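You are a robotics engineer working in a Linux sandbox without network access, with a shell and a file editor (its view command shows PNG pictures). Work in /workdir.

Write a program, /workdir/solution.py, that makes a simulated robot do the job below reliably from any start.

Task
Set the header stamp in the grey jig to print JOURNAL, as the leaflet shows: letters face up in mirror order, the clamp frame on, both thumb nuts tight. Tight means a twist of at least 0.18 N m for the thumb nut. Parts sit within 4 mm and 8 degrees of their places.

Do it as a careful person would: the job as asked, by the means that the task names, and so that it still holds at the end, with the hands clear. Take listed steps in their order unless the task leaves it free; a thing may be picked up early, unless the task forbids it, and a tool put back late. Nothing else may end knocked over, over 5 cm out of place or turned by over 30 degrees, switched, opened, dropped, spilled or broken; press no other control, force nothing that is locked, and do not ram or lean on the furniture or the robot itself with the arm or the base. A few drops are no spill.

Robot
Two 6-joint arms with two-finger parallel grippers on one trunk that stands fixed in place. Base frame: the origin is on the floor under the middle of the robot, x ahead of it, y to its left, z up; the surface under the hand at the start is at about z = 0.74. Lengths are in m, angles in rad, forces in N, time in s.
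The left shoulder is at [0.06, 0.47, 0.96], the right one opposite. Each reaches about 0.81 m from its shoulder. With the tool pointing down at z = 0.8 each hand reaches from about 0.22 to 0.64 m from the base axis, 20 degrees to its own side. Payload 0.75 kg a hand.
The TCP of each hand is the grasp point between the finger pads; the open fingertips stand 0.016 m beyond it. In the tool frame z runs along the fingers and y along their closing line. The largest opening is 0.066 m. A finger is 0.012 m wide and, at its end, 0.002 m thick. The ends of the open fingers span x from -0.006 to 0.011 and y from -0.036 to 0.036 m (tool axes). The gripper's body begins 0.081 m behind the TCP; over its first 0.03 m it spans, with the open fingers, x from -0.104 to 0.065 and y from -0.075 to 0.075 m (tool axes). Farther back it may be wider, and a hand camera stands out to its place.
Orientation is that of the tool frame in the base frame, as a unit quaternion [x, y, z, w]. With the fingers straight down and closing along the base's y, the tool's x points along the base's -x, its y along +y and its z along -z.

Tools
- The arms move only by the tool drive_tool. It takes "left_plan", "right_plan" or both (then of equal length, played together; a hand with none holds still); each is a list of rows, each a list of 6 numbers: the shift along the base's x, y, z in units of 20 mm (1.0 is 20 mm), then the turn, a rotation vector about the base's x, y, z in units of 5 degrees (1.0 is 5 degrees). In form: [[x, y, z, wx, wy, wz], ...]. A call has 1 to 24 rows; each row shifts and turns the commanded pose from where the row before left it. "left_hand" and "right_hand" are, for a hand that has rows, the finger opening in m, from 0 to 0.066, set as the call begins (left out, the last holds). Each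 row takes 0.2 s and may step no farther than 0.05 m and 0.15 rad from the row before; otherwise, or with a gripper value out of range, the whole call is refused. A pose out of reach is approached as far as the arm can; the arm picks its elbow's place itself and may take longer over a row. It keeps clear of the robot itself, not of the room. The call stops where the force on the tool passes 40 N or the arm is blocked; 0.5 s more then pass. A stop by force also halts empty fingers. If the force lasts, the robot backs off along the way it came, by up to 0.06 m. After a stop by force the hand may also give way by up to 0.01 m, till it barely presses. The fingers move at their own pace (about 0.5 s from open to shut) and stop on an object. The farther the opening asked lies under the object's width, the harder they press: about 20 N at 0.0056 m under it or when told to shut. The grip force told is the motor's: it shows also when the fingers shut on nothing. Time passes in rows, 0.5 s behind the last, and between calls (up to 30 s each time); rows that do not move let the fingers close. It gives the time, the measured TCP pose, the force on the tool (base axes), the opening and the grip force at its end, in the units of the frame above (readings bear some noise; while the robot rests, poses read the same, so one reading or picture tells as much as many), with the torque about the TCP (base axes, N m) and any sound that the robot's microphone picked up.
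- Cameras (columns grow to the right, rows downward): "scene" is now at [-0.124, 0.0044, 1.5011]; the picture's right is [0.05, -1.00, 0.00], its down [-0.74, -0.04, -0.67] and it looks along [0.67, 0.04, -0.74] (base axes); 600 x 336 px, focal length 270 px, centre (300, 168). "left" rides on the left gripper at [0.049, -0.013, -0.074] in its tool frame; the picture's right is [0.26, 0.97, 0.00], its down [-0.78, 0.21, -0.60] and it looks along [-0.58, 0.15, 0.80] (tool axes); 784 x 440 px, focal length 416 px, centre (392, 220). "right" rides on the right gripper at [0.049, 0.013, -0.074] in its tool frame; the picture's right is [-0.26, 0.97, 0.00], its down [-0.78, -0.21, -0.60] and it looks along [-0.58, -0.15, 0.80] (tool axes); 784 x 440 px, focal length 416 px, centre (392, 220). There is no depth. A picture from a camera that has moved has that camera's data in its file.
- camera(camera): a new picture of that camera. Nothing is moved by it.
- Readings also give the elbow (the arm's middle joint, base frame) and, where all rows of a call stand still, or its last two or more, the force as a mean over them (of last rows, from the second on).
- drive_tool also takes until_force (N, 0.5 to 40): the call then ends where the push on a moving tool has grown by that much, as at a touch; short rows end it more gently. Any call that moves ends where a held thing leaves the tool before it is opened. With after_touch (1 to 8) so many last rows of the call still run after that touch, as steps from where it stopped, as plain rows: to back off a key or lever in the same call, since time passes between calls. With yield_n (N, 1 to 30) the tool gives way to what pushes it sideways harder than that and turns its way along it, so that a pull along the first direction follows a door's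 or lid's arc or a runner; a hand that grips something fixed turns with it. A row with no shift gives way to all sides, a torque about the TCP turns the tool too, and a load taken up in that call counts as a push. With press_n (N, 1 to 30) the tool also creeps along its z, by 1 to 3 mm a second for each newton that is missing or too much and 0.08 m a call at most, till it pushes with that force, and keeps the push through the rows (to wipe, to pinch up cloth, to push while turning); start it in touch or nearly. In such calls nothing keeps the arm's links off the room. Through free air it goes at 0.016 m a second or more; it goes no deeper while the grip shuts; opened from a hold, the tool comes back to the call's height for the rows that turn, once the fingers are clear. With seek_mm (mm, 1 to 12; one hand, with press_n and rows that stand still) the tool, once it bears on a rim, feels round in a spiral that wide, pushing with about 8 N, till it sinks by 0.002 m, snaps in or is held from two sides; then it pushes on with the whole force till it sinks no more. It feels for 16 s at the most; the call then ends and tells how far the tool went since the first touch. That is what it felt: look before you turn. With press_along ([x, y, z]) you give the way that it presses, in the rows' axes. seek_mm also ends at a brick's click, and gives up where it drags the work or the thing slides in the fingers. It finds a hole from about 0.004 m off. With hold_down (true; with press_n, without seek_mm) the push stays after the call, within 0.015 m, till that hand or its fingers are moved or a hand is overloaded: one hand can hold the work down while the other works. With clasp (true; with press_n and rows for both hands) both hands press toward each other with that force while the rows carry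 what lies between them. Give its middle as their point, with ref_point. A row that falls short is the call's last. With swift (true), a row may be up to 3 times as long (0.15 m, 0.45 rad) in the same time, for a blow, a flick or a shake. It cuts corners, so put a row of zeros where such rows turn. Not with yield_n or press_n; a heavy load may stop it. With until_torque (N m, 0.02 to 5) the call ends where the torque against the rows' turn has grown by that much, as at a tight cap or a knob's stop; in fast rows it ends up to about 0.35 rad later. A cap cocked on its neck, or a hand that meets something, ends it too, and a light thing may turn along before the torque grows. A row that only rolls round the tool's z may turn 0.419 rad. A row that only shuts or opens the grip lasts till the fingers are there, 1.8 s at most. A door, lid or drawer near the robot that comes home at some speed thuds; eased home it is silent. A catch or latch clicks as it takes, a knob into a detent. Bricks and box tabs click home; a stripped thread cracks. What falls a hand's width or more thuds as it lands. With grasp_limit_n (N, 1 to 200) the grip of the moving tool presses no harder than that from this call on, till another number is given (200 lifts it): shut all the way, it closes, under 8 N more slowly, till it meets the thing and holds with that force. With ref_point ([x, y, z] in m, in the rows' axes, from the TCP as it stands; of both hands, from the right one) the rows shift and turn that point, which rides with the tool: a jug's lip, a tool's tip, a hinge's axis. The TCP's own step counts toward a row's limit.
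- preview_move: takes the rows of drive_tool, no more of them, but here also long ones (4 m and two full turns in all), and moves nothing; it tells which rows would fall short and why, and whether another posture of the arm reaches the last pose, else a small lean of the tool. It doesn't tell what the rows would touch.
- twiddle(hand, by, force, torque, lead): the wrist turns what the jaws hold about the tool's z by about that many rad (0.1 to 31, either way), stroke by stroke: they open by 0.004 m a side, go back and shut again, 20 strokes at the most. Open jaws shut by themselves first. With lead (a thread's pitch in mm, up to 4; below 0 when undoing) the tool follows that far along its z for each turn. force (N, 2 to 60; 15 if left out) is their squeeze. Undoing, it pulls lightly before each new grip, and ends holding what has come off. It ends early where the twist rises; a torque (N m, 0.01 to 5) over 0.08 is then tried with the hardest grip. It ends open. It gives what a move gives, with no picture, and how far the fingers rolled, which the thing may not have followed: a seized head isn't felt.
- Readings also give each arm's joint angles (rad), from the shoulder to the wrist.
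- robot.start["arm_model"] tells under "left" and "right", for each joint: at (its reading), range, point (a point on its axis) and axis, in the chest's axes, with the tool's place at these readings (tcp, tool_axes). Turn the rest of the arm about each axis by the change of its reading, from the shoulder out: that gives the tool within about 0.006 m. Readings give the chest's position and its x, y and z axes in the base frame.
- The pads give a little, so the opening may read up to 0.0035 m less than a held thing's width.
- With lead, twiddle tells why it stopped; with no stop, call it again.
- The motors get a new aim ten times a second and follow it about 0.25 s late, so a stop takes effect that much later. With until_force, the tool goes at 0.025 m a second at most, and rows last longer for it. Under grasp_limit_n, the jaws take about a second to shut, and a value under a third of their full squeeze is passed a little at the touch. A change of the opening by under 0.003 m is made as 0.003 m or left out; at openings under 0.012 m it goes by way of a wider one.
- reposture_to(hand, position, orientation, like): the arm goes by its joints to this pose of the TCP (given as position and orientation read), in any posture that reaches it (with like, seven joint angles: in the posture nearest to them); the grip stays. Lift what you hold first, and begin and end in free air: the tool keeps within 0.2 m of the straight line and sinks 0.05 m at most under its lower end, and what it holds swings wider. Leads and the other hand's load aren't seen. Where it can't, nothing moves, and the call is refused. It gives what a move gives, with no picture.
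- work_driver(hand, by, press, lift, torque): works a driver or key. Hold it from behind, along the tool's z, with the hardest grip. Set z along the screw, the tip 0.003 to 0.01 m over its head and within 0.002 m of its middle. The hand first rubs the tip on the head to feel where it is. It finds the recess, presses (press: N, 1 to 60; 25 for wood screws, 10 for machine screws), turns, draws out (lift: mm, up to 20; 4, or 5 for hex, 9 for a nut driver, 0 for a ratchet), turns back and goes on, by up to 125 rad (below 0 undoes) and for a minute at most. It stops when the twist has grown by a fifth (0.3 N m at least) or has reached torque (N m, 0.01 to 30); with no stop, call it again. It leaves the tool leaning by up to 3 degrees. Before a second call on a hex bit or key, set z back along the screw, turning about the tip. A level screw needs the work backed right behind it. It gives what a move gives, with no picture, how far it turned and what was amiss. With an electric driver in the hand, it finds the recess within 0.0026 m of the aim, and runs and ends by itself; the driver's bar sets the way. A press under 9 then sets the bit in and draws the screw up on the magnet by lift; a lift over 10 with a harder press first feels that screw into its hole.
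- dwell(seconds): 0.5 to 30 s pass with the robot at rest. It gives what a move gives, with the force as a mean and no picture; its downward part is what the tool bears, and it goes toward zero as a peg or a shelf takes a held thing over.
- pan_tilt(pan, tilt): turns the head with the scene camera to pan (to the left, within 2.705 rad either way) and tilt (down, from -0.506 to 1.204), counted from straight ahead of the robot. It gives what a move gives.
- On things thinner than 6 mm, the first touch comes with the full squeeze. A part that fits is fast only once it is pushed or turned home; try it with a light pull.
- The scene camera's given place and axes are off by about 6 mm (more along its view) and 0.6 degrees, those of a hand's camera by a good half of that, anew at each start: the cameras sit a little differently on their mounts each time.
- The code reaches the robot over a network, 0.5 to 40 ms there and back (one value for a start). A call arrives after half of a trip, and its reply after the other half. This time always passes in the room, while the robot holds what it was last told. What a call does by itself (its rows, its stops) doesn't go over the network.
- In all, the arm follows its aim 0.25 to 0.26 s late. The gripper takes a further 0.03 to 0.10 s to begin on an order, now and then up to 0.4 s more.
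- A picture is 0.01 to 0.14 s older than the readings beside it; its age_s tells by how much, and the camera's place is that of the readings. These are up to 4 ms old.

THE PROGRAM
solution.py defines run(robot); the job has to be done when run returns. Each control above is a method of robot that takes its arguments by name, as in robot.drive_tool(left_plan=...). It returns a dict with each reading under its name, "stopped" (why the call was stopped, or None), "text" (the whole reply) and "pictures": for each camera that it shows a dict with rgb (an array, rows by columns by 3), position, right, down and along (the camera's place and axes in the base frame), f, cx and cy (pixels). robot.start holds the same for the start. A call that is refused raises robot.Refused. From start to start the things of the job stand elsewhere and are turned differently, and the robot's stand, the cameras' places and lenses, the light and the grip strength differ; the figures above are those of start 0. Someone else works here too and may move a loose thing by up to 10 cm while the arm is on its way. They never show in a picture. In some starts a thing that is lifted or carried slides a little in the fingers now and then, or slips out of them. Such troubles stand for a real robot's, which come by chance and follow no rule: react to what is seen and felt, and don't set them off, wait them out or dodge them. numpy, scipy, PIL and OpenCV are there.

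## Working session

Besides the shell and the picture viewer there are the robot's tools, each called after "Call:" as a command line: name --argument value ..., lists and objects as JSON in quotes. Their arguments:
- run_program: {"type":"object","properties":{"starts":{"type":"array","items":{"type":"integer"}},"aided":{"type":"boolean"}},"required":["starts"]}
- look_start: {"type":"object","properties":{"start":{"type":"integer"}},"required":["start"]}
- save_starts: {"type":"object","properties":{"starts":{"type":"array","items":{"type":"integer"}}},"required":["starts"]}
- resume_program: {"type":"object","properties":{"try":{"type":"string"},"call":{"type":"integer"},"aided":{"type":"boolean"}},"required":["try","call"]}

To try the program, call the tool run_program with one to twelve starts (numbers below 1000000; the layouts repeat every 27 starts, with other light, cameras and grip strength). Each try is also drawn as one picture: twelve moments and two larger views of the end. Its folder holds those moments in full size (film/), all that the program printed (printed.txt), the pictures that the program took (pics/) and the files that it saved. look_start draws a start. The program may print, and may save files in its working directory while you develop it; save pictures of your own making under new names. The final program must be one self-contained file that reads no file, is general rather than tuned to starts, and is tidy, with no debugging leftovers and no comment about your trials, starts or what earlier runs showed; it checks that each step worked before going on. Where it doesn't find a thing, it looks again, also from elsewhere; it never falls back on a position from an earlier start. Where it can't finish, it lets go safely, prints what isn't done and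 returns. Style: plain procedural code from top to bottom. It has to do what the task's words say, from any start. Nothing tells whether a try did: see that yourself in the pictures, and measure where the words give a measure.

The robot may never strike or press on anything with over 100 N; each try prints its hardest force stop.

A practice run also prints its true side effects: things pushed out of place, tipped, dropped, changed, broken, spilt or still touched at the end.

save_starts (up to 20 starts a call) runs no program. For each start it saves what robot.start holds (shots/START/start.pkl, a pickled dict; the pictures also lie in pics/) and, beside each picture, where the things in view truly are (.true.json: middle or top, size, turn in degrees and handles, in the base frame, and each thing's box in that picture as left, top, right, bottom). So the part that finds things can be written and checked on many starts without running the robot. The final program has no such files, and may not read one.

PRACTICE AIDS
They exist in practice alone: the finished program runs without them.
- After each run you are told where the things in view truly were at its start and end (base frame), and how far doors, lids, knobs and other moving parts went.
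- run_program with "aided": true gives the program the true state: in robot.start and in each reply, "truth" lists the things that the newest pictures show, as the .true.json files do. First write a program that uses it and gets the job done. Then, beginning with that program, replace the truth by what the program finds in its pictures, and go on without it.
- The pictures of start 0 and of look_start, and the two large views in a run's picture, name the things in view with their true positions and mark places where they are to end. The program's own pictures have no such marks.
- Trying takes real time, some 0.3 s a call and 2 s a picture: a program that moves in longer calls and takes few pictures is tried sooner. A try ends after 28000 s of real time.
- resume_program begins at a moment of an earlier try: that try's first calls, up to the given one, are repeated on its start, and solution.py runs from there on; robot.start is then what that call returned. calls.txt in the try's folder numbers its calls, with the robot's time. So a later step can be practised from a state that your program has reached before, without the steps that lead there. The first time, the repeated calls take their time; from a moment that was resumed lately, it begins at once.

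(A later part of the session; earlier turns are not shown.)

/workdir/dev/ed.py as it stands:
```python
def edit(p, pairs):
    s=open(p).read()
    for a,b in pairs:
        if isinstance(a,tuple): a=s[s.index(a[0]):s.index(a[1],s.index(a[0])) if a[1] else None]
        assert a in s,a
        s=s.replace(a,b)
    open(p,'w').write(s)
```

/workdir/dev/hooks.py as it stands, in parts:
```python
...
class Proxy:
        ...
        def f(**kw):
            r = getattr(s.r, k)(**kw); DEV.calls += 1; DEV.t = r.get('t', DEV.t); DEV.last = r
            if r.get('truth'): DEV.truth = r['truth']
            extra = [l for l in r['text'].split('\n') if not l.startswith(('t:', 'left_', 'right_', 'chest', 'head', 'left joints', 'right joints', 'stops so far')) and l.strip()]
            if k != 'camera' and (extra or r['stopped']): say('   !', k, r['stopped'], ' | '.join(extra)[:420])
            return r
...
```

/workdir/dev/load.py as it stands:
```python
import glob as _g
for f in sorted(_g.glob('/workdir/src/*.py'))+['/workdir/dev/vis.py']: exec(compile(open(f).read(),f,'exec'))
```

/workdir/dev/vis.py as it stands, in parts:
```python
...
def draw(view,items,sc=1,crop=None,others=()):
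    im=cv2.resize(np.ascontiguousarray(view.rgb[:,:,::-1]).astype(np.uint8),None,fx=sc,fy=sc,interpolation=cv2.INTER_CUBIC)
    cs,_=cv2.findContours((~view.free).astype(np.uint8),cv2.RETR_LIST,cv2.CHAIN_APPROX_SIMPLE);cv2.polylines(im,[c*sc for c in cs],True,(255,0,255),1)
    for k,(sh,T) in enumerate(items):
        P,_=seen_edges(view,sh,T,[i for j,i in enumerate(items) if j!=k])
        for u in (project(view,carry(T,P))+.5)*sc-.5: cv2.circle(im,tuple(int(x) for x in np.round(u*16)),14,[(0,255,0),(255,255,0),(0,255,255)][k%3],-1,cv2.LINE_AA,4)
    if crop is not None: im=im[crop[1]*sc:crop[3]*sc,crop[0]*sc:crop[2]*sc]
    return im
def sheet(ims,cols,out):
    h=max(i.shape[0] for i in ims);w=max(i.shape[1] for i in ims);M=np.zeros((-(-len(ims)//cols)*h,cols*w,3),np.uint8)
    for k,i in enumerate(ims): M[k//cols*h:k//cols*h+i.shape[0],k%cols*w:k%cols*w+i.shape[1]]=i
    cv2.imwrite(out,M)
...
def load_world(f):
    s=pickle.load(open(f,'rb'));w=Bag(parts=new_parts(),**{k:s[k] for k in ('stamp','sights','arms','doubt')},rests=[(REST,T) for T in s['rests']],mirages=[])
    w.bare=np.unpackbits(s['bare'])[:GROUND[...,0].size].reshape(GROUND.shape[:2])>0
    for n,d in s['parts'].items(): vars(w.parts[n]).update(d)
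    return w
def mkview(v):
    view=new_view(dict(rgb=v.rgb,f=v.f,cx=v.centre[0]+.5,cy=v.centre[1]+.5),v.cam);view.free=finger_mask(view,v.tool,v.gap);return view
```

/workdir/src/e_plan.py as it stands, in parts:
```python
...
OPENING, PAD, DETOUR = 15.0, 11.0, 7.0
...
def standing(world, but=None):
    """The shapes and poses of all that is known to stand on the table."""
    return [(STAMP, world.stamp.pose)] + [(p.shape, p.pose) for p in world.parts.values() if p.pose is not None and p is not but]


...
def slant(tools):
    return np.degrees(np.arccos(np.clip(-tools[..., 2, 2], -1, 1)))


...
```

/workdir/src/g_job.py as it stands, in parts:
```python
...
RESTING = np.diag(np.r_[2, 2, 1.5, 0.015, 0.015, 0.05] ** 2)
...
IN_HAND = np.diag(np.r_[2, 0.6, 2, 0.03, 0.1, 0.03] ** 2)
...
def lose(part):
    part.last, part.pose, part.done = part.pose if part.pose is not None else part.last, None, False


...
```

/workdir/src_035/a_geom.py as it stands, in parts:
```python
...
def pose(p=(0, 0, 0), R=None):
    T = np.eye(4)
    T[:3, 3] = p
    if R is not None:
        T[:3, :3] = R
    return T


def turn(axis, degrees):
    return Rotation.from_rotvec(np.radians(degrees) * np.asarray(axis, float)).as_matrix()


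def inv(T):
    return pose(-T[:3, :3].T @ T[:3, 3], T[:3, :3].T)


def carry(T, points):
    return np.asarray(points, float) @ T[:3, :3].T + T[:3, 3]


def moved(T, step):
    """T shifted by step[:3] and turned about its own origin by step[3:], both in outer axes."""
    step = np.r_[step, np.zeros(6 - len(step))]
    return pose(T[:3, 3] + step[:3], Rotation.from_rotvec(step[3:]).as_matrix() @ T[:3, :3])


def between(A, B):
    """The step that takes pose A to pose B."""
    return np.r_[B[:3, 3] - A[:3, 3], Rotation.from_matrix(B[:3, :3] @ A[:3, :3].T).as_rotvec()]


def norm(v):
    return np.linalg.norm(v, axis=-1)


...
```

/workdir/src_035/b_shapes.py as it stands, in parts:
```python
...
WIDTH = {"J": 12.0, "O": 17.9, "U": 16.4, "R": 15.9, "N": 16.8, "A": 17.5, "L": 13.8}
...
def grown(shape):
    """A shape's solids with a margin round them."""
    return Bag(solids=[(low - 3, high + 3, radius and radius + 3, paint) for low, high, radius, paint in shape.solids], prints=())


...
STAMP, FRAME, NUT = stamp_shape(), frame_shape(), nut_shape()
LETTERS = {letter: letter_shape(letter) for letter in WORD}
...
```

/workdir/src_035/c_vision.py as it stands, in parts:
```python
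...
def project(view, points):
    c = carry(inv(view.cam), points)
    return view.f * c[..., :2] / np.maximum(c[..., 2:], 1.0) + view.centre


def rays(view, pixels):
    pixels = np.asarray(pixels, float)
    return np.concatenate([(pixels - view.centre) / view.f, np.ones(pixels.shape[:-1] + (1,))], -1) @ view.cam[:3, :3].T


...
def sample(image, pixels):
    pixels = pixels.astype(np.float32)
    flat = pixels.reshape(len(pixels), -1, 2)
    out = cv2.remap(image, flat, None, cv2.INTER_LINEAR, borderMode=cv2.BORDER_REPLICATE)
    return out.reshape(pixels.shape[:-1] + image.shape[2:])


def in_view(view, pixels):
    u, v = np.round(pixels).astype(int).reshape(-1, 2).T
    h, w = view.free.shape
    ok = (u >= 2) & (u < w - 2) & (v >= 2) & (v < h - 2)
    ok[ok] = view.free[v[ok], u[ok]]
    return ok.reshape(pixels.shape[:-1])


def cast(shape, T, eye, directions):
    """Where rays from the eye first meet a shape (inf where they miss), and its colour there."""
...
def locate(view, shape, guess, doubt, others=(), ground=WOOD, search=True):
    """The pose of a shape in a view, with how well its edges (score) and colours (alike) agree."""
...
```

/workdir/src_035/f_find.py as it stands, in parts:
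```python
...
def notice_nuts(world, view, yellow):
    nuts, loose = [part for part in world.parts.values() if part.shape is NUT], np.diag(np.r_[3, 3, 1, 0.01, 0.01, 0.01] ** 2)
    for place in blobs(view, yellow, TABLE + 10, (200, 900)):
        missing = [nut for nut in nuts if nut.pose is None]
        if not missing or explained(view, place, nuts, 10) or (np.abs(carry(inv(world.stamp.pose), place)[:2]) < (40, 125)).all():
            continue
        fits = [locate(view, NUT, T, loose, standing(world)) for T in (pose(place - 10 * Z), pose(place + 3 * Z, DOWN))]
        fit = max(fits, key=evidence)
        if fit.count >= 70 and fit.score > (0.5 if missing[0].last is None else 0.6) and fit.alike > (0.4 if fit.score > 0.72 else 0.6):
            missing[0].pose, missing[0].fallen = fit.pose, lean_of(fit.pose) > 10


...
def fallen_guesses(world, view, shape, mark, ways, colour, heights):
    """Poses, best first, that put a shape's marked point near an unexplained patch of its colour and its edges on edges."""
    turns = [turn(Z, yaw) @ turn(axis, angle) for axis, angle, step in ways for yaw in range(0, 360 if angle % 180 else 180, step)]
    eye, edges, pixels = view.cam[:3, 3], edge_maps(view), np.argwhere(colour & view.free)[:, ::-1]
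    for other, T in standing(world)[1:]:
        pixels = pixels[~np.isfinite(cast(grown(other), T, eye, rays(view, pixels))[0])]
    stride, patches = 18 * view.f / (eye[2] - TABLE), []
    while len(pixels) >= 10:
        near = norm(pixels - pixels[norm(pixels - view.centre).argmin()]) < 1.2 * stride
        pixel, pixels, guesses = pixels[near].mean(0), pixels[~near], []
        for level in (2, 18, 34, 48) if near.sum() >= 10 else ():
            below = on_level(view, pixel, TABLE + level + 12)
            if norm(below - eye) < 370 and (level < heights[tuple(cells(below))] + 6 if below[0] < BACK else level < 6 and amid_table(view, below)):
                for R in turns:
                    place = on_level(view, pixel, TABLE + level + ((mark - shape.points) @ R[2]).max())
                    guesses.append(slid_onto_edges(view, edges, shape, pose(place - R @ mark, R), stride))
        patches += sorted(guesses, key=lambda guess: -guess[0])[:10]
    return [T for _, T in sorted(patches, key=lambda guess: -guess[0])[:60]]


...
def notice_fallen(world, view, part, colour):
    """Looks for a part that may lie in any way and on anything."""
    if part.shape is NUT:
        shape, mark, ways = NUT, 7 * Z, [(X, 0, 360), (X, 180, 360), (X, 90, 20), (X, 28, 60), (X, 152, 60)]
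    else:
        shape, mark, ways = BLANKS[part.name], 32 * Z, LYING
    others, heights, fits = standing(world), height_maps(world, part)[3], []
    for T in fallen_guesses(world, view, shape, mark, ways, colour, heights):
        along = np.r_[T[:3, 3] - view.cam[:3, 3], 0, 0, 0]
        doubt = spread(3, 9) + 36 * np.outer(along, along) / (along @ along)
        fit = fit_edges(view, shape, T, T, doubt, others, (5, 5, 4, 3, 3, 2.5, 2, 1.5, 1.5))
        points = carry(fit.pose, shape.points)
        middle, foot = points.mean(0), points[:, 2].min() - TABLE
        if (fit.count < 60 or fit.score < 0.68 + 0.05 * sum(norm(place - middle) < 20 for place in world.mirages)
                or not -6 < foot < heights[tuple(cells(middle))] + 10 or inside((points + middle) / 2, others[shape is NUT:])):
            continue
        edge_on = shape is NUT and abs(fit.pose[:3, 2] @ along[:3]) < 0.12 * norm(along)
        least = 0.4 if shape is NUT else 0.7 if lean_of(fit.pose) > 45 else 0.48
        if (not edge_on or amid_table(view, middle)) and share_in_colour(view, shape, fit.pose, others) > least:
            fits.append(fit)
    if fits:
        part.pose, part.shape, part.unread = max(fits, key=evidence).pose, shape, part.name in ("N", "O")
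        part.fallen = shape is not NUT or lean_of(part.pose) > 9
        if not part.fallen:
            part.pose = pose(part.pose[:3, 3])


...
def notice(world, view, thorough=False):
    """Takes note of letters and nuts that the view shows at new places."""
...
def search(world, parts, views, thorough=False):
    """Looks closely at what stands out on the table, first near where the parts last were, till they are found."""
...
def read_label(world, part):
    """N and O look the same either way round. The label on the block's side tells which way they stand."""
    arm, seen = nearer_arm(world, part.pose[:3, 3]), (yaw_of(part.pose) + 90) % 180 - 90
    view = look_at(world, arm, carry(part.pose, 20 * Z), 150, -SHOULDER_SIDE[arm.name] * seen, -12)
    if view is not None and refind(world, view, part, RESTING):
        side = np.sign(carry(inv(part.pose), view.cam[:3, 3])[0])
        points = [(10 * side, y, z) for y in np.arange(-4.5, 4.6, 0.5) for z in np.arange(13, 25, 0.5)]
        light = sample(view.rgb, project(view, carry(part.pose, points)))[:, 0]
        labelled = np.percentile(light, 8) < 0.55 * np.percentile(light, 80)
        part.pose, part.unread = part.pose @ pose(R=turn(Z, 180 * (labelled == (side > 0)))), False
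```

```bash
cd /workdir && cat > dev/lab2.py <<'E'
exec(open('/workdir/dev/load.py').read())
def stat(view,T,points):
    light = sample(view.rgb, project(view, carry(T, points)))[..., 0] + 10
    return np.percentile(light / cv2.morphologyEx(light, cv2.MORPH_CLOSE, np.ones((7, 7), np.uint8)), 6)
A=[];B=[]
for d in sorted(glob.glob('runs/036_*'))+sorted(glob.glob('runs/033_*')):
    V={v.call:v for v in pickle.load(open(d+'/views.pkl','rb'))}
    states=sorted(glob.glob(d+'/state_*.pkl'),key=lambda f:int(f.split('_')[-1][:-4]))
    w=load_world(states[0])
    for call,v in V.items():
        if call>130: break
        view=None
        for name in 'NO':
            T=w.parts[name].pose
            if T is None: continue
            e=carry(inv(T),v.cam[:3,3])
            if norm(e-20*Z)>230: continue
            view=view or mkview(v)
            if not in_view(view,project(view,carry(T,[(10*np.sign(e[0]),0,18),(0,0,33)]))).all(): continue
            fit=locate(view,LETTERS[name],T,RESTING*2,(),None,True)
            if fit.score<.7 or fit.alike<.6: continue
            T=fit.pose; side=np.sign(e[0])
            if abs(e[0])-10>0.22*norm(e-20*Z):
                A.append(stat(view,T,np.array([[(10 * side, y, z) for y in np.arange(-5, 5.1, 0.5)] for z in np.arange(13, 25, 0.5)])))
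            if abs(e[1])-10>0.22*norm(e-20*Z):
                B.append(stat(view,T,np.array([[(y,np.sign(e[1])*WIDTH[name]/2, z) for y in np.arange(-5, 5.1, 0.5)] for z in np.arange(13, 25, 0.5)])))
print(np.sort(A));print(np.sort(B))
V={v.call:v for v in pickle.load(open('runs/036_start87/views.pkl','rb'))}
T=moved(np.eye(4),np.r_[522.0,-211.7,743.7,np.radians([-0.3,0.2,175.7])])
print(stat(mkview(V[73]),T,np.array([[(10, y, z) for y in np.arange(-5, 5.1, 0.5)] for z in np.arange(13, 25, 0.5)])))
E
timeout 550 python3 dev/lab2.py
```

```text
[0.33 0.36 0.39 0.4  0.41 0.42 0.44 0.46 0.46 0.47 0.48 0.49 0.51 0.51 0.52 0.55 0.67 0.68 0.72]
[0.93 0.95 0.95 0.95 0.95 0.96 0.96 0.96 0.96 0.96 0.97 0.97 0.97 0.97 0.98 0.98]
0.6043939
```

```bash
cd /workdir && awk -F'[][ ]' '$2>=244 && $2<=300' runs/036_start100/log.txt | grep -v '      miss' | cut -c1-200; cat dev/nutbias.py; cat dev/nutstat.py
```

```text
[244 437s]     travel left True [462.  46. 838.] miss -0.6 -2.5 2.7 -0.4 -0.2 -0.1 gap 55.5
[245 438s]    fingers 66.0 -> 66.1 force 0.0
[246 438s]   refind frame True score 0.76 alike 0.81 n 138 moved 0.1 0.6 -1.0 0.5 0.2 -0.1 | truth-est [ 2.2 -0.5 -0.1] yaw -0.6 tilt 0
[246 438s]  SEATED frame True 0.9 -1.1 0.1 -0.4 0.0 0.4 in stamp 0.9 -1.1 38.1 -0.4 0.0 0.4
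[246 438s]  SEATED first nut False 203.5 346.1 -51.8 0.0 -0.1 -0.1 in stamp 204.3 253.5 0.2 0.0 -0.1 -0.1
[246 438s] PART first nut real 640s cpu 72s
[246 438s]  plan first nut left cost 5.8 final True w 25.5 tool in part [-5.2  0.  20.9] z [ 0.47  0.   -0.88] x [-0.9  0.  -0.5] to 463.0 -71.5 792.0 0.0 0.0 -49.9 lean 0
[247 444s]     travel left True [624. 275. 831.] miss 1.1 -0.6 -0.8 -0.3 0.5 0.2 gap 66.1
[248 444s]   refind first nut True score 0.81 alike 0.85 n 141 moved 1.7 -0.5 0.2 0.1 0.2 0.0 | truth-est [ 3.7 -3.  -0.9] yaw 34.0 tilt 0
[248 444s]  SEATED first nut False 205.3 345.6 -51.6 0.1 0.1 -0.1 in stamp 206.0 253.0 0.4 0.1 0.1 -0.1
[249 446s]    line_up True -1.0 0.2 -1.1 0.1 -0.2 0.2 z 4.4
[250 447s]    sink -3.5 -1.0 -2.7 -0.1 0.4 -0.3 in stamp 202.5 252.0 -2.3 0.1 0.5 -0.4
[251 448s]    fingers 0 -> 24.3 force 32.9
[251 448s]  plan left left cost 4.6 final True w 25.5 tool in part [-6.5  2.3 18.3] z [ 0.46  0.   -0.89] x [-0.9 -0.  -0.5] to 463.0 -71.5 792.0 0.0 0.0 -49.9 lean 0
[252 452s]     travel left True [461. -65. 836.] miss 0.9 1.6 -1.2 0.4 -0.0 0.1 gap 24.3
[253 452s]   grip True score 0.70 alike 0.00 n 92 moved 0.2 0.9 1.3 -0.1 1.4 0.0 gap 24.3 | truth-est [ 4.7 -2.  -2.5] yaw 35.8 tilt 2
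[259 463s]    line_up False 3.1 3.0 -0.5 -0.0 -0.1 0.3 z 61.0
[259 463s]  plan left left cost 4.7 final True w 25.5 tool in part [-6.2  1.3 17. ] z [ 0.47  0.02 -0.88] x [-0.9  0.  -0.5] to 463.0 -71.5 792.0 0.0 0.0 -49.9 lean 0
[260 466s]     travel left True [460. -66. 835.] miss -2.4 -1.7 -1.5 -0.2 0.1 0.0 gap 24.3
[261 466s]   grip True score 0.74 alike 0.00 n 94 moved -0.0 0.1 0.1 0.1 0.4 0.0 gap 24.3 | truth-est [ 4.3 -1.9 -2.1] yaw 36.8 tilt 3
[263 469s]    line_up True -0.2 -0.2 0.8 0.2 -0.3 -0.2 z 61.0
[264 470s]    sink 1.2 -2.6 8.7 -0.4 -0.7 -0.3 in stamp 1.2 -94.7 59.7 -0.1 -0.8 -50.3
[265 474s]    swing 16 [2.5 0.  0. ] in stamp 1.2 -94.5 58.8 -0.8 -1.4 -50.2
[266 478s]    swing 16 [2. 0. 0.] in stamp 2.8 -95.8 57.3 -0.5 -1.3 -50.1
[266 478s]  plan left left cost 4.7 final True w 25.5 tool in part [-6.2  1.2 16.8] z [ 0.48  0.02 -0.88] x [-0.9  0.  -0.5] to 463.0 -71.5 792.0 0.0 0.0 -59.9 lean 0
[267 481s]     travel left True [461. -66. 835.] miss 1.8 0.3 0.5 0.2 -0.0 -0.1 gap 24.3
[268 481s]   grip False score 0.43 alike 0.00 n 91 moved 0.5 -2.2 2.2 -1.9 -1.6 -0.0 gap 24.3 | truth-est [ 4.8 -0.8 -4.1] yaw 39.0 tilt 23
[273 490s]    line_up True 0.2 1.1 -1.7 -0.0 0.1 0.2 z 61.0
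[274 492s]    sink 1.0 -1.8 6.8 -0.7 -0.3 0.1 in stamp 1.0 -93.9 57.8 -0.5 -0.7 -59.9
[275 495s]    swing 16 [2.5 0.  0. ] in stamp 0.3 -94.8 57.0 -0.5 -1.5 -59.9
[276 499s]    swing 16 [2. 0. 0.] in stamp 1.4 -97.1 56.1 -0.5 -1.3 -60.0
[276 499s]  plan left left cost 4.7 final True w 25.5 tool in part [-6.2  1.2 16.8] z [ 0.48  0.02 -0.88] x [-0.9  0.  -0.5] to 463.0 -71.5 792.0 0.0 0.0 -59.9 lean 0
[277 502s]     travel left True [461. -66. 835.] miss 0.2 -1.0 1.5 -0.0 -0.2 0.0 gap 24.3
[278 502s]   grip False score 0.45 alike 0.00 n 95 moved -1.4 2.8 -3.0 1.1 -0.5 0.0 gap 24.3 | truth-est [ 6.2 -6.1  2. ] yaw 38.8 tilt 29
[282 510s]    line_up True 0.6 0.2 -0.5 0.0 -0.0 0.1 z 61.0
[283 512s]    sink -0.1 -2.1 6.1 -0.5 -0.2 -0.0 in stamp -0.1 -94.2 57.1 -0.3 -0.4 -60.0
[284 515s]    swing 16 [2.5 0.  0. ] in stamp -0.2 -93.5 54.4 -0.3 -0.9 -59.9
[285 516s]    fingers 40.5 -> 40.3 force 0.1
[286 518s]     travel left True [461. -66. 835.] miss 2.2 -0.1 1.7 -0.3 -0.0 -0.0 gap 40.3
[287 519s]    fingers 66.0 -> 66.1 force 0.0
[288 519s]   refind first nut False score 0.35 alike 0.72 n 160 moved 5.5 -6.0 15.9 155.3 90.6 1.7 | truth-est [-1.6  3.  -3.8] yaw -42.5 tilt 43
[289 529s]     travel left True [300. 400. 980.] miss 0.1 -1.4 3.1 -0.1 -0.6 0.1 gap 66.1
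[292 533s]     travel right True [ 375. -162.  903.] miss 0.4 -2.3 -1.3 -0.4 0.1 -0.0 gap 65.7
[294 538s]     travel right True [434. -60. 880.] miss -1.3 2.4 -1.2 0.2 0.2 0.3 gap 65.7
[295 538s]   stamp right True score 0.70 alike 0.00 n 127 seen-model -0.3 -0.3 -0.0 -0.0 0.3 0.0 rest -0.2 -0.2 0.0 0.0 0.3 0.0
[296 542s]     travel right True [ 261. -124.  903.] miss 2.5 -1.2 2.6 0.1 -0.3 -0.3 gap 65.7
[298 548s]     travel right True [ 272. -295.  903.] miss -1.7 1.8 1.2 0.3 0.1 0.0 gap 65.7
[300 552s]     travel right True [359. -71. 895.] miss -0.8 -3.5 -2.5 -1.0 0.5 0.3 gap 65.7
import re,glob,sys,pickle,numpy as np
np.set_printoptions(precision=1,suppress=True)
R=[]
for f in sorted(glob.glob('runs/03[0-36]*/log.txt')):
    L=open(f).read().split('\n'); V={v.call:v for v in pickle.load(open(f[:-7]+'views.pkl','rb'))}; nut=False; first=True
    for l in L:
        if 'PART' in l: nut='nut' in l; first=True
        m=re.search(r'plan (\w+) \w+ cost [\d.]+ final (\w+) w 25.5 .* z \[(.*?)\] .* to (\S+) (\S+)',l)
        if m: fin=m[2]=='True'; goal=np.array([float(m[4]),float(m[5])]); z=np.array(m[3].split(),float)
        m=re.search(r'\[(\d+) .*grip True score ([\d.]+).*moved (\S+) (\S+) (\S+) .*truth-est \[(.*?)\]',l)
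        if m and nut and fin and first:
            first=False; v=V[int(m[1])]
            st=[t for u in V.values() for t in u.truth if t['name']=='header stamp block'][0]['centre']; st=np.array(st)*1000
            stud=st[:2]+[0,92.1*np.sign(goal[1]-st[1])]
            e=np.array(m[6].split(),float)-np.r_[stud-goal,0]
            mv=np.array([m[3],m[4],m[5]],float)
            d=v.tool[:3,3]+11*v.tool[:3,2]-v.cam[:3,3]; d/=np.linalg.norm(d)
            h=d[:2]/np.linalg.norm(d[:2])
            R.append((np.degrees(np.arccos(-d[2])),e@d,e[:2]@h,e[2],np.cross(h,e[:2]),(e+mv)@d,(e+mv)[:2]@h,(e+mv)[2],np.cross(h,(e+mv)[:2]),float(m[2])))
R=np.array(sorted(R)); print('view slant, err along view, level along, z, across | same before the fit, score'); print(R)
for a,b in((0,36),(36,52),(52,90)):
    s=R[(R[:,0]>a)&(R[:,0]<=b)]; print(len(s),s.mean(0),s.std(0))
import re,glob,sys,numpy as np
for f in sorted(glob.glob('runs/0[1-9]*/log.txt')):
    if int(f[5:8])<int(sys.argv[1]): continue
    L=open(f).read().split('\n'); cur=None
    for i,l in enumerate(L):
        m=re.search(r'plan (first nut|second nut) (\w+) cost ([\d.]+) final (\w+) w [\d.]+ tool in part \[(.*?)\] z \[(.*?)\] x \[(.*?)\] to (\S+) (\S+)',l)
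        if m:
            z=np.array(m[6].split(),float); x=np.array(m[7].split(),float)
            out=[]
            for k in L[i+1:]:
                if 'PART' in k or re.search(r'plan (first|second) nut',k): break
                if ' grip ' in k: out.append('G'+re.search(r'grip (\w)\w+ score ([\d.]+)',k).expand(r'\1\2'))
                elif ' sink ' in k: s=k.split('sink')[1].split(); out.append(f'S({s[0]},{s[1]},{s[2]})')
                elif ' swing ' in k: s=k.split('in stamp')[1].split(); out.append(f'W({s[0]},{abs(float(s[1]))-92.1:.1f},{s[2]})')
                elif 'line_up False' in k: out.append('LF')
                elif 'SEATED' in k: out.append('seat'+k.split('nut')[1].split()[0][0])
            if len(out)>1 and m[4]=='True': print(f[5:16],m[2][0],'c',m[3],f'slant {np.degrees(np.arccos(-z[2])):.0f} xz {x[2]:.1f} x {m[8]}',' '.join(out)[:210])
```

```bash
cd /workdir && rm -rf src_036 && cp -r src src_036 && cat dev/t11.py; cat dev/t3.py; cat dev/ed.py; awk -F'[][ ]' '$2>=300 && $2<=420' runs/036_start100/log.txt | grep -v '      miss' | grep -v travel | cut -c1-200 | head -40
```

```text
exec(open('dev/load.py').read())
V=pickle.load(open('runs/033_start73/views.pkl','rb'))
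_f=fit_edges;F=[]
def fit_edges(*a):
    f=_f(*a);F.append(f);return f
ims=[]
for v in V:
    if v.call<219: continue
    w=load_world('runs/033_start73/state_209.pkl');p=w.parts['first nut'];lose(p)
    view=mkview(v);F.clear();t0=time.time();notice(w,view,True)
    print(v.call,f'{time.time()-t0:.1f}s',len(F),None if p.pose is None else (np.round(carry(p.pose,6.5*Z)),np.round(p.pose[:3,2],2)))
    if v.call in (235,261,267):
        for f in sorted(F,key=evidence)[::-1][:7]:
            a=f.pose[:3,3]-view.cam[:3,3]
            print('    ',f'{f.score:.2f} n{f.count} ev {evidence(f):.1f} edge {abs(f.pose[:3,2]@a)/norm(a):.2f} share {share_in_colour(view,NUT,f.pose,[]):.2f}',np.round(carry(f.pose,6.5*Z)),np.round(f.pose[:3,2],2))
            u=np.clip(project(view,f.pose[:3,3]).astype(int),37,(747,403));ims.append(draw(view,[(NUT,f.pose)],3,(u[0]-37,u[1]-37,u[0]+37,u[1]+37)))
sheet(ims,7,'v/a.png')
exec(open('dev/load.py').read())
run=sys.argv[1];V=pickle.load(open(f'runs/{run}/views.pkl','rb'));kind=sys.argv[3];calls=list(map(int,sys.argv[4:]))
ims=[];GOOD=[];_s=share_in_colour;_f=fit_edges;LAST=[0]
def fit_edges(*a):
    LAST[0]=_f(*a);return LAST[0]
def share_in_colour(*a):
    f=LAST[0];f.share=_s(*a);P,_=painted(*a,None);f.own=np.percentile(sample(a[0].colours[0],project(a[0],carry(a[2],P)))[:,0]-a[0].wood[0],75) if len(P)>39 else -9;f.n2=0;GOOD.append(f);return f.share
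for v in V:
    if calls and v.call not in calls: continue
    w=load_world(sys.argv[2]);p=w.parts['first nut' if kind=='nut' else kind];p.pose=None
    GOOD.clear();view=mkview(v);t0=time.time();colours=view.colours[0]
    view.wood=wood = table_colour(w,view)
    S=NUT if kind=='nut' else BLANKS[kind]
    import os
    notice_fallen(w,view,p,colours[...,2]>wood[2]+.28 if S is NUT else letter_signs(view,colours[...,1]-wood[1],colours[...,2]-wood[2],bool(os.environ.get('TH'))));out=[];seen=[]
    name='thumb nut' if S is NUT else 'letter block'
    for f in sorted(GOOD,key=evidence)[::-1]:
        c=carry(f.pose,(6.5 if S is NUT else 16.5)*Z);L=[t for t in v.truth if t['name']==name]
        if any(norm(c-a)<20 and abs(lean_of(f.pose)-b)<40 for a,b in seen): continue
        seen.append((c,lean_of(f.pose)))
        t=min(L,key=lambda t:norm(np.array(t['centre'])*1000-c)) if L else None
        e=np.array(t['centre'])*1000-c-[7,3,0] if t else np.ones(3)*99
        u=np.clip(project(view,c).astype(int),55,(729,385));im=draw(view,[(S,f.pose)],2,(u[0]-55,u[1]-55,u[0]+55,u[1]+55));cv2.putText(im,f'{v.call} {f.score:.2f} {f.own:.2f}',(2,12),0,.45,(0,255,255));ims.append(im)
        out.append(f"{f.score:.2f} n{f.count} c{f.share:.2f} own {f.own:.2f}/{f.n2} "+(f"[e{norm(e):.0f} {lean_of(f.pose):.0f}/{t.get('tilt')}]" if norm(e)<20 else 'X'))
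    vis=[t.get('tilt') for t in v.truth if t['name']==name and (t.get('tilt') or 0)>30 and in_view(view,project(view,np.array([t['centre']])*1000-[7,3,0]))[0] and norm(np.array(t['centre'])*1000-view.cam[:3,3])<360]
    print(v.call,f'{time.time()-t0:.0f}s',vis,' | '.join(out),flush=True)
if ims: sheet(ims,7,os.environ.get('OUT','v/a.png'))
def edit(p, pairs):
    s=open(p).read()
    for a,b in pairs:
        if isinstance(a,tuple): a=s[s.index(a[0]):s.index(a[1],s.index(a[0])) if a[1] else None]
        assert a in s,a
        s=s.replace(a,b)
    open(p,'w').write(s)
[301 552s]   stamp right True score 0.79 alike 0.00 n 198 seen-model 0.5 0.0 -0.1 -0.1 0.3 -0.2 rest 0.4 -0.0 -0.1 -0.1 0.3 -0.2
[306 565s]   stamp left True score 0.92 alike 0.00 n 179 seen-model -0.2 0.0 0.2 0.0 -0.0 0.1 rest -0.1 0.1 0.2 0.0 -0.0 0.1
[312 577s]   stamp left True score 0.88 alike 0.00 n 183 seen-model -0.3 -0.6 0.0 -0.1 0.1 -0.0 rest -0.2 -0.5 0.0 -0.0 0.1 0.0
[316 587s]   stamp left True score 0.89 alike 0.00 n 158 seen-model -0.2 -0.7 0.6 -0.1 0.2 -0.0 rest -0.2 -0.3 0.4 -0.1 0.2 -0.0
[323 603s]   stamp right True score 0.73 alike 0.00 n 215 seen-model 0.1 -0.0 -0.6 0.1 -0.1 -0.0 rest 0.1 0.1 -0.5 0.1 -0.0 -0.0
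[330 618s]   stamp left True score 0.90 alike 0.00 n 167 seen-model -0.4 0.2 0.0 0.0 -0.1 -0.0 rest -0.3 0.2 0.1 0.0 -0.1 -0.0
[338 636s]   stamp left True score 0.81 alike 0.00 n 137 seen-model -0.4 -0.2 0.1 -0.0 0.1 0.0 rest -0.4 -0.2 0.1 -0.0 0.1 0.0
[342 649s]   stamp left True score 0.88 alike 0.00 n 142 seen-model -0.1 -0.6 0.3 0.0 0.2 0.1 rest -0.1 -0.5 0.3 0.0 0.2 0.1
[362 696s]   stamp left True score 0.77 alike 0.00 n 198 seen-model 0.3 0.3 0.0 0.1 0.0 0.1 rest 0.3 0.2 0.0 0.1 0.0 0.1
[364 700s]   stamp left True score 0.88 alike 0.00 n 229 seen-model 0.0 0.1 0.5 0.1 0.1 -0.0 rest 0.0 0.1 0.5 0.1 0.1 -0.0
[368 712s]   stamp left True score 0.84 alike 0.00 n 122 seen-model -0.5 -0.5 0.4 0.0 0.1 0.0 rest -0.4 -0.4 0.4 0.0 0.1 0.0
[370 718s]   stamp left True score 0.87 alike 0.00 n 113 seen-model -0.5 0.8 0.7 0.3 0.3 -0.1 rest -0.5 0.7 0.6 0.3 0.3 -0.1
[406 807s]   stamp left True score 0.81 alike 0.00 n 141 seen-model -0.3 0.2 0.1 0.0 0.3 0.0 rest -0.3 0.2 0.1 0.0 0.3 0.0
[406 807s]   noticed first nut  490.2 -138.3 739.8 -0.0 0.1 -0.0 lean 0 | truth-est [-23.2  62.3  53.7] yaw -24.0 tilt 43
[406 807s]  SEATED first nut False 28.3 -67.3 -52.2 -0.0 0.1 -0.2 in stamp 28.0 -159.5 -0.2 -0.0 0.1 -0.2
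[406 807s] PART first nut real 1129s cpu 174s
[406 807s]  plan first nut right cost 0.1 final True w 25.5 tool in part [-0.2 -0.3 20.2] z [ 0.02  0.03 -1.  ] x [-0.6 -0.8 -0. ] to 461.9 -71.0 792.0 0.0 0.0 40.2 lean 0
[409 817s]   refind first nut False score 0.11 alike 0.29 n 165 moved -7.4 4.3 12.6 -0.0 -180.0 -0.3 | truth-est [-15.8  58.   54. ] yaw -63.0 tilt 43
[409 817s]   noticed first nut  633.5 51.6 740.8 -0.1 0.0 0.0 lean 0 | truth-est [ 7.5  2.4 -1.3] yaw -56.0 tilt 0
[409 817s]  SEATED first nut False 171.6 122.7 -51.2 -0.1 0.0 -0.2 in stamp 172.1 29.8 0.8 -0.1 0.0 -0.2
[409 817s]  plan first nut left cost 11.4 final True w 25.5 tool in part [-5.2  4.4 20.3] z [ 0.47 -0.4  -0.79] x [-0.6  0.5 -0.6] to 461.9 -71.0 792.0 0.0 0.0 -29.8 lean 0
[412 828s]   refind first nut True score 0.80 alike 0.76 n 141 moved 2.4 4.7 -1.3 0.1 0.0 0.0 | truth-est [ 5.1 -2.3 -0. ] yaw -56.0 tilt 0
[412 828s]  SEATED first nut False 174.0 127.4 -52.5 -0.0 0.1 -0.2 in stamp 174.6 34.5 -0.5 -0.0 0.1 -0.2
[414 834s]    line_up True -0.7 0.3 -2.7 0.4 0.4 -0.1 z 3.5
[415 835s]    sink 0.8 -0.7 2.3 0.1 -0.1 -0.0 in stamp 175.4 33.8 1.9 0.1 -0.0 -0.2
[416 836s]    fingers 0 -> 24.3 force 32.9
[416 836s]  plan left left cost 7.6 final True w 25.5 tool in part [-4.2  3.2 22.7] z [ 0.47 -0.4  -0.79] x [-0.6  0.5 -0.6] to 461.9 -71.0 792.0 0.0 0.0 10.2 lean 0
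[418 840s]   grip True score 0.70 alike 0.00 n 113 moved 0.2 -0.6 0.2 -0.3 -2.3 0.0 gap 24.3 | truth-est [ 4.1 -1.8 -1.6] yaw -56.5 tilt 0
[420 843s]    line_up False 7.9 -0.5 11.2 -0.8 -0.9 0.2 z 61.0
[420 843s]  plan left left cost 6.7 final True w 25.5 tool in part [-3.4  3.5 22.7] z [ 0.44 -0.39 -0.81] x [-0.6  0.5 -0.6] to 461.9 -71.0 792.0 0.0 0.0 0.2 lean 0
```

```bash
cd /workdir && cat > /tmp/e.py <<'E'
exec(open('dev/ed.py').read())
edit('src/f_find.py',[
("""    for other, T in standing(world)[1:]:
        pixels = pixels[~np.isfinite(cast(grown(other), T, eye, rays(view, pixels))[0])]
""","""    for other, T in standing(world)[1:]:
        if other is not FRAME:
            pixels = pixels[~np.isfinite(cast(grown(other), T, eye, rays(view, pixels))[0])]
"""),
("(X, 28, 60), (X, 152, 60)]","(X, 24, 60), (X, 48, 40), (X, 152, 60)]"),
("""        if fit.count >= 70 and fit.score""","""        if any(nut.pose is not None and norm((nut.pose - fit.pose)[:2, 3]) < 20 for nut in nuts):
            continue
        if fit.count >= 70 and fit.score"""),
("""        points = [(10 * side, y, z) for y in np.arange(-4.5, 4.6, 0.5) for z in np.arange(13, 25, 0.5)]
        light = sample(view.rgb, project(view, carry(part.pose, points)))[:, 0]
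        labelled = np.percentile(light, 8) < 0.55 * np.percentile(light, 80)
""","""        points = [[(10 * side, y, z) for y in np.arange(-5, 5.1, 0.5)] for z in np.arange(13, 25, 0.5)]
        light = sample(view.rgb, project(view, carry(part.pose, points)))[..., 0] + 10
        labelled = np.percentile(light / cv2.morphologyEx(light, cv2.MORPH_CLOSE, np.ones((7, 7), np.uint8)), 6) < 0.85
"""),
])
E
python3 /tmp/e.py
cat > dev/t12.py <<'E'
exec(open('dev/load.py').read())
V=pickle.load(open('runs/036_start100/views.pkl','rb'))
_f=fit_edges;F=[]
def fit_edges(*a):
    f=_f(*a);F.append(f);return f
ims=[]
for v in V:
    if not 288<=v.call<=409: continue
    w=load_world('runs/036_start100/state_246.pkl');p=w.parts['first nut'];lose(p)
    view=mkview(v);F.clear();t0=time.time();notice(w,view,v.call>310)
    c=np.array([463,-72,796.]);u=project(view,c)
    print(v.call,f'{time.time()-t0:.1f}s',len(F),in_view(view,u[None])[0],round(norm(c-view.cam[:3,3])),None if p.pose is None else (np.round(carry(p.pose,6.5*Z)),np.round(p.pose[:3,2],2)),flush=True)
    if in_view(view,u[None])[0]:
        r=int(25*416/norm(c-view.cam[:3,3]));u=np.clip(u.astype(int),r,(784-r,440-r))
        im=draw(view,[] if p.pose is None else [(NUT,p.pose)],3,(u[0]-r,u[1]-r,u[0]+r,u[1]+r));im=cv2.resize(im,(240,240));cv2.putText(im,str(v.call),(2,12),0,.45,(0,255,255));ims.append(im)
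sheet(ims,6,'v/a.png')
E
timeout 560 python3 dev/t12.py
```

```text
288 2.6s 14 True 119 (array([ 510., -115.,  751.]), array([-0.82, -0.57,  0.03]))
293 3.2s 30 True 244 (array([464., -77., 801.]), array([ 0.35, -0.58,  0.74]))
295 4.7s 50 True 173 (array([463., -76., 803.]), array([ 0.35, -0.59,  0.73]))
297 0.7s 0 False 300 None
299 0.6s 0 False 378 None
301 3.5s 34 True 230 (array([465., -75., 801.]), array([ 0.33, -0.59,  0.73]))
304 0.7s 0 False 439 None
306 1.3s 10 False 408 None
308 0.8s 0 False 240 None
310 0.9s 0 False 220 None
312 5.8s 64 True 288 (array([ 484., -107.,  769.]), array([ 0.4 , -0.65,  0.65]))
314 1.2s 10 False 382 None
316 1.4s 10 False 332 None
321 3.7s 50 False 217 None
323 2.6s 30 True 195 (array([465., -76., 802.]), array([ 0.28, -0.61,  0.75]))
325 3.5s 50 True 310 (array([462., -79., 802.]), array([ 0.35, -0.58,  0.73]))
327 0.8s 0 False 310 None
330 1.2s 10 False 432 None
332 0.6s 0 False 341 None
334 0.7s 0 False 297 None
336 0.6s 0 False 489 None
338 5.9s 64 True 257 None
340 0.8s 0 False 293 None
342 2.1s 30 False 290 None
344 0.6s 0 False 555 None
349 3.4s 40 True 253 (array([462., -77., 803.]), array([ 0.36, -0.58,  0.74]))
351 0.6s 0 False 309 None
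353 1.0s 10 False 359 None
355 0.6s 0 False 113 None
358 1.3s 10 False 501 None
360 0.6s 0 False 407 None
362 0.9s 0 False 251 None
364 6.2s 64 True 283 (array([ 487., -107.,  769.]), array([ 0.4 , -0.63,  0.67]))
366 0.7s 0 False 223 None
368 2.2s 30 False 297 None
370 0.6s 0 False 316 None
372 1.7s 4 False 381 None
374 0.6s 0 False 480 None
377 0.6s 0 False 163 None
379 0.7s 0 False 377 None
381 4.7s 64 True 323 (array([463., -78., 801.]), array([ 0.34, -0.57,  0.75]))
383 1.7s 4 False 165 None
385 0.7s 0 False 318 None
387 2.1s 30 False 299 None
389 0.7s 0 False 374 None
392 0.7s 0 False 485 None
394 1.3s 10 False 472 None
396 0.9s 0 False 573 None
398 0.6s 0 False 305 None
400 0.6s 0 False 453 None
402 0.6s 0 False 454 None
404 0.7s 0 False 546 None
406 1.1s 4 True 250 (array([ 490., -138.,  746.]), array([0., 0., 1.]))
409 1.7s 4 False 147 None
```

View /workdir/v/a.png

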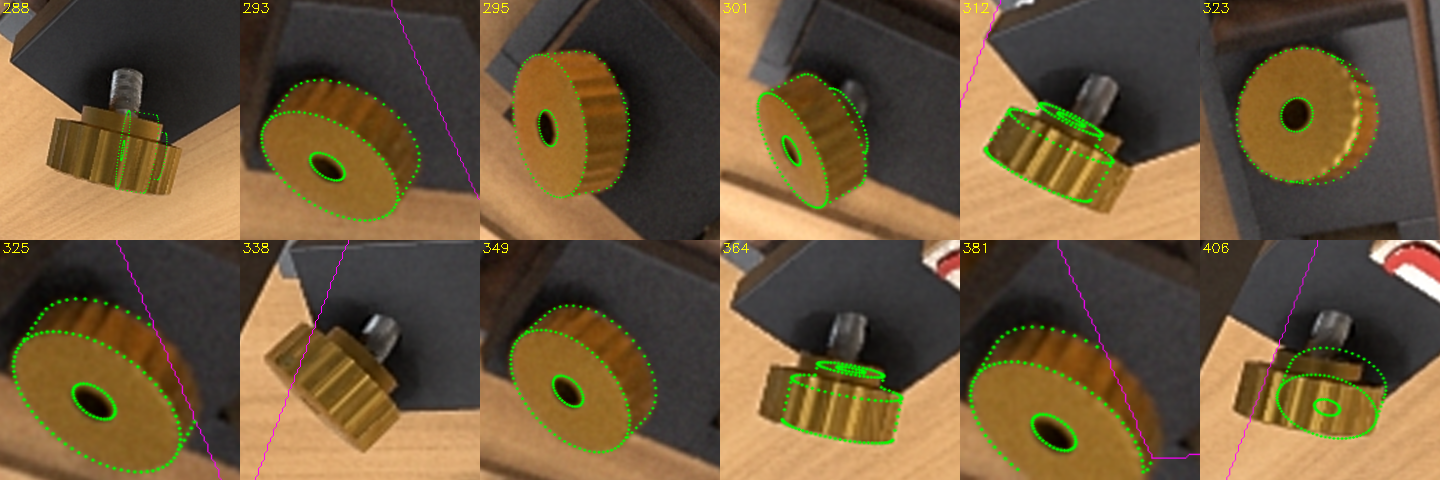

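```bash
cd /workdir && cat > dev/t13.py <<'E'
exec(open('dev/load.py').read())
import re
for f in sorted(glob.glob('runs/03[36]*/log.txt')):
    L=open(f).read().split('\n'); V={v.call:v for v in pickle.load(open(f[:-7]+'views.pkl','rb'))}; nut=False
    for l in L:
        if 'PART' in l: nut='nut' in l
        m=re.search(r'plan (left|right) .* final (\w+) w 25.5 tool in part \[(.*?)\]',l)
        if m: fin=m[2]=='True'; off=np.array(m[3].split(),float)
        m=re.search(r'\[(\d+) .*grip (\w+) score ([\d.]+).*tilt (\d+)',l)
        if m and nut and fin and (float(m[3])<.62 or int(m[4])>7):
            v=V[int(m[1])]; view=mkview(v); tool=v.tool
            pads=carry(tool,PAD*Z); guess=pose(pads-10*Z)
            axes=np.kron(np.eye(2),tool[:3,:3]); doubt=axes@IN_HAND@axes.T; P=tool@pose(PAD*Z)
            out=[];t0=time.time()
            for tilt in (-30,-15,0,15,30):
                fit=max((fit_edges(view,NUT,P@pose((x,0,z),turn(Y,tilt))@inv(P)@guess,guess,4*doubt) for x in (-4.5,-3,-1.5,0,1.5,3,4.5) for z in (-3,0,3)),key=lambda f:f.score)
                out.append(f'{fit.score:.2f}/{fit.count}@{np.degrees(between(guess,fit.pose)[3:]@tool[:3,1]):.0f}')
            print(f[5:17],m[1],m[2],m[3],'true',m[4],'slant',round(float(slant(tool))),' '.join(out),f'{time.time()-t0:.1f}s',flush=True)
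E
timeout 570 python3 dev/t13.py
```

```text
033_start58/ 253 False 0.48 true 13 slant 18 0.36/102@-10 0.38/103@-8 0.48/99@5 0.59/103@12 0.39/118@26 2.1s
033_start62/ 237 True 0.58 true 0 slant 12 0.42/98@-19 0.69/97@2 0.70/99@1 0.69/99@1 0.37/115@20 2.7s
033_start72/ 241 False 0.36 true 2 slant 15 0.46/92@-15 0.51/92@-7 0.65/94@1 0.45/104@15 0.41/115@27 1.5s
033_start72/ 243 False 0.38 true 2 slant 15 0.53/90@-3 0.54/92@-6 0.66/92@1 0.44/93@9 0.42/114@27 1.5s
033_start72/ 281 True 0.65 true 21 slant 2 0.43/93@1 0.42/98@-4 0.44/94@2 0.62/94@20 0.70/94@22 1.5s
033_start72/ 394 False 0.37 true 3 slant 6 0.60/96@-1 0.59/96@-1 0.59/96@-1 0.65/92@4 0.44/99@24 1.5s
033_start72/ 396 False 0.37 true 3 slant 6 0.58/97@-2 0.57/97@-2 0.57/96@-3 0.41/105@2 0.41/99@23 1.4s
033_start72/ 403 False 0.37 true 2 slant 6 0.57/96@-4 0.57/96@-5 0.68/91@-2 0.48/94@5 0.44/99@27 1.4s
033_start72/ 409 False 0.42 true 6 slant 6 0.54/97@-8 0.58/95@-7 0.42/96@-0 0.41/109@15 0.36/100@17 1.5s
036_start100 268 False 0.43 true 23 slant 29 0.40/88@-13 0.41/89@-10 0.41/97@1 0.72/115@21 0.70/96@25 1.5s
036_start100 278 False 0.45 true 29 slant 29 0.42/88@-16 0.39/100@-9 0.42/94@-0 0.44/114@13 0.64/99@25 1.4s
036_start100 422 True 0.63 true 11 slant 36 0.43/95@-16 0.56/96@-7 0.62/119@7 0.64/123@9 0.56/125@15 1.5s
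036_start100 516 True 0.61 true 0 slant 11 0.57/97@1 0.63/100@1 0.65/100@1 0.39/106@6 0.31/129@21 1.4s
036_start100 541 False 0.35 true 1 slant 2 0.70/97@2 0.70/97@2 0.70/97@2 0.59/97@5 0.40/99@17 1.4s
036_start100 543 False 0.38 true 0 slant 2 0.70/97@3 0.70/97@3 0.70/97@3 0.70/97@3 0.39/114@21 1.6s
036_start100 551 True 0.59 true 1 slant 2 0.60/96@1 0.62/94@1 0.63/94@2 0.47/94@8 0.35/100@16 1.6s
036_start100 774 True 0.60 true 0 slant 6 0.61/96@2 0.61/96@2 0.62/96@2 0.50/98@3 0.36/111@24 1.7s
036_start100 819 True 0.60 true 1 slant 6 0.59/97@3 0.61/96@3 0.61/96@3 0.46/99@7 0.33/103@19 1.5s
036_start100 825 True 0.59 true 1 slant 9 0.52/97@-4 0.57/98@0 0.58/98@2 0.57/99@2 0.31/114@23 1.4s
036_start100 922 True 0.61 true 1 slant 10 0.63/96@3 0.62/96@3 0.63/96@3 0.59/99@3 0.33/114@26 1.4s
036_start81/ 391 False 0.54 true 16 slant 29 0.50/93@-18 0.55/93@-6 0.52/95@-2 0.67/121@15 0.56/122@23 2.0s
036_start98/ 249 False 0.41 true 1 slant 1 0.72/96@2 0.69/98@1 0.72/96@2 0.52/97@6 0.47/103@20 1.4s
036_start98/ 251 False 0.39 true 1 slant 0 0.72/96@2 0.70/98@1 0.72/96@2 0.65/96@4 0.42/103@21 1.5s
```

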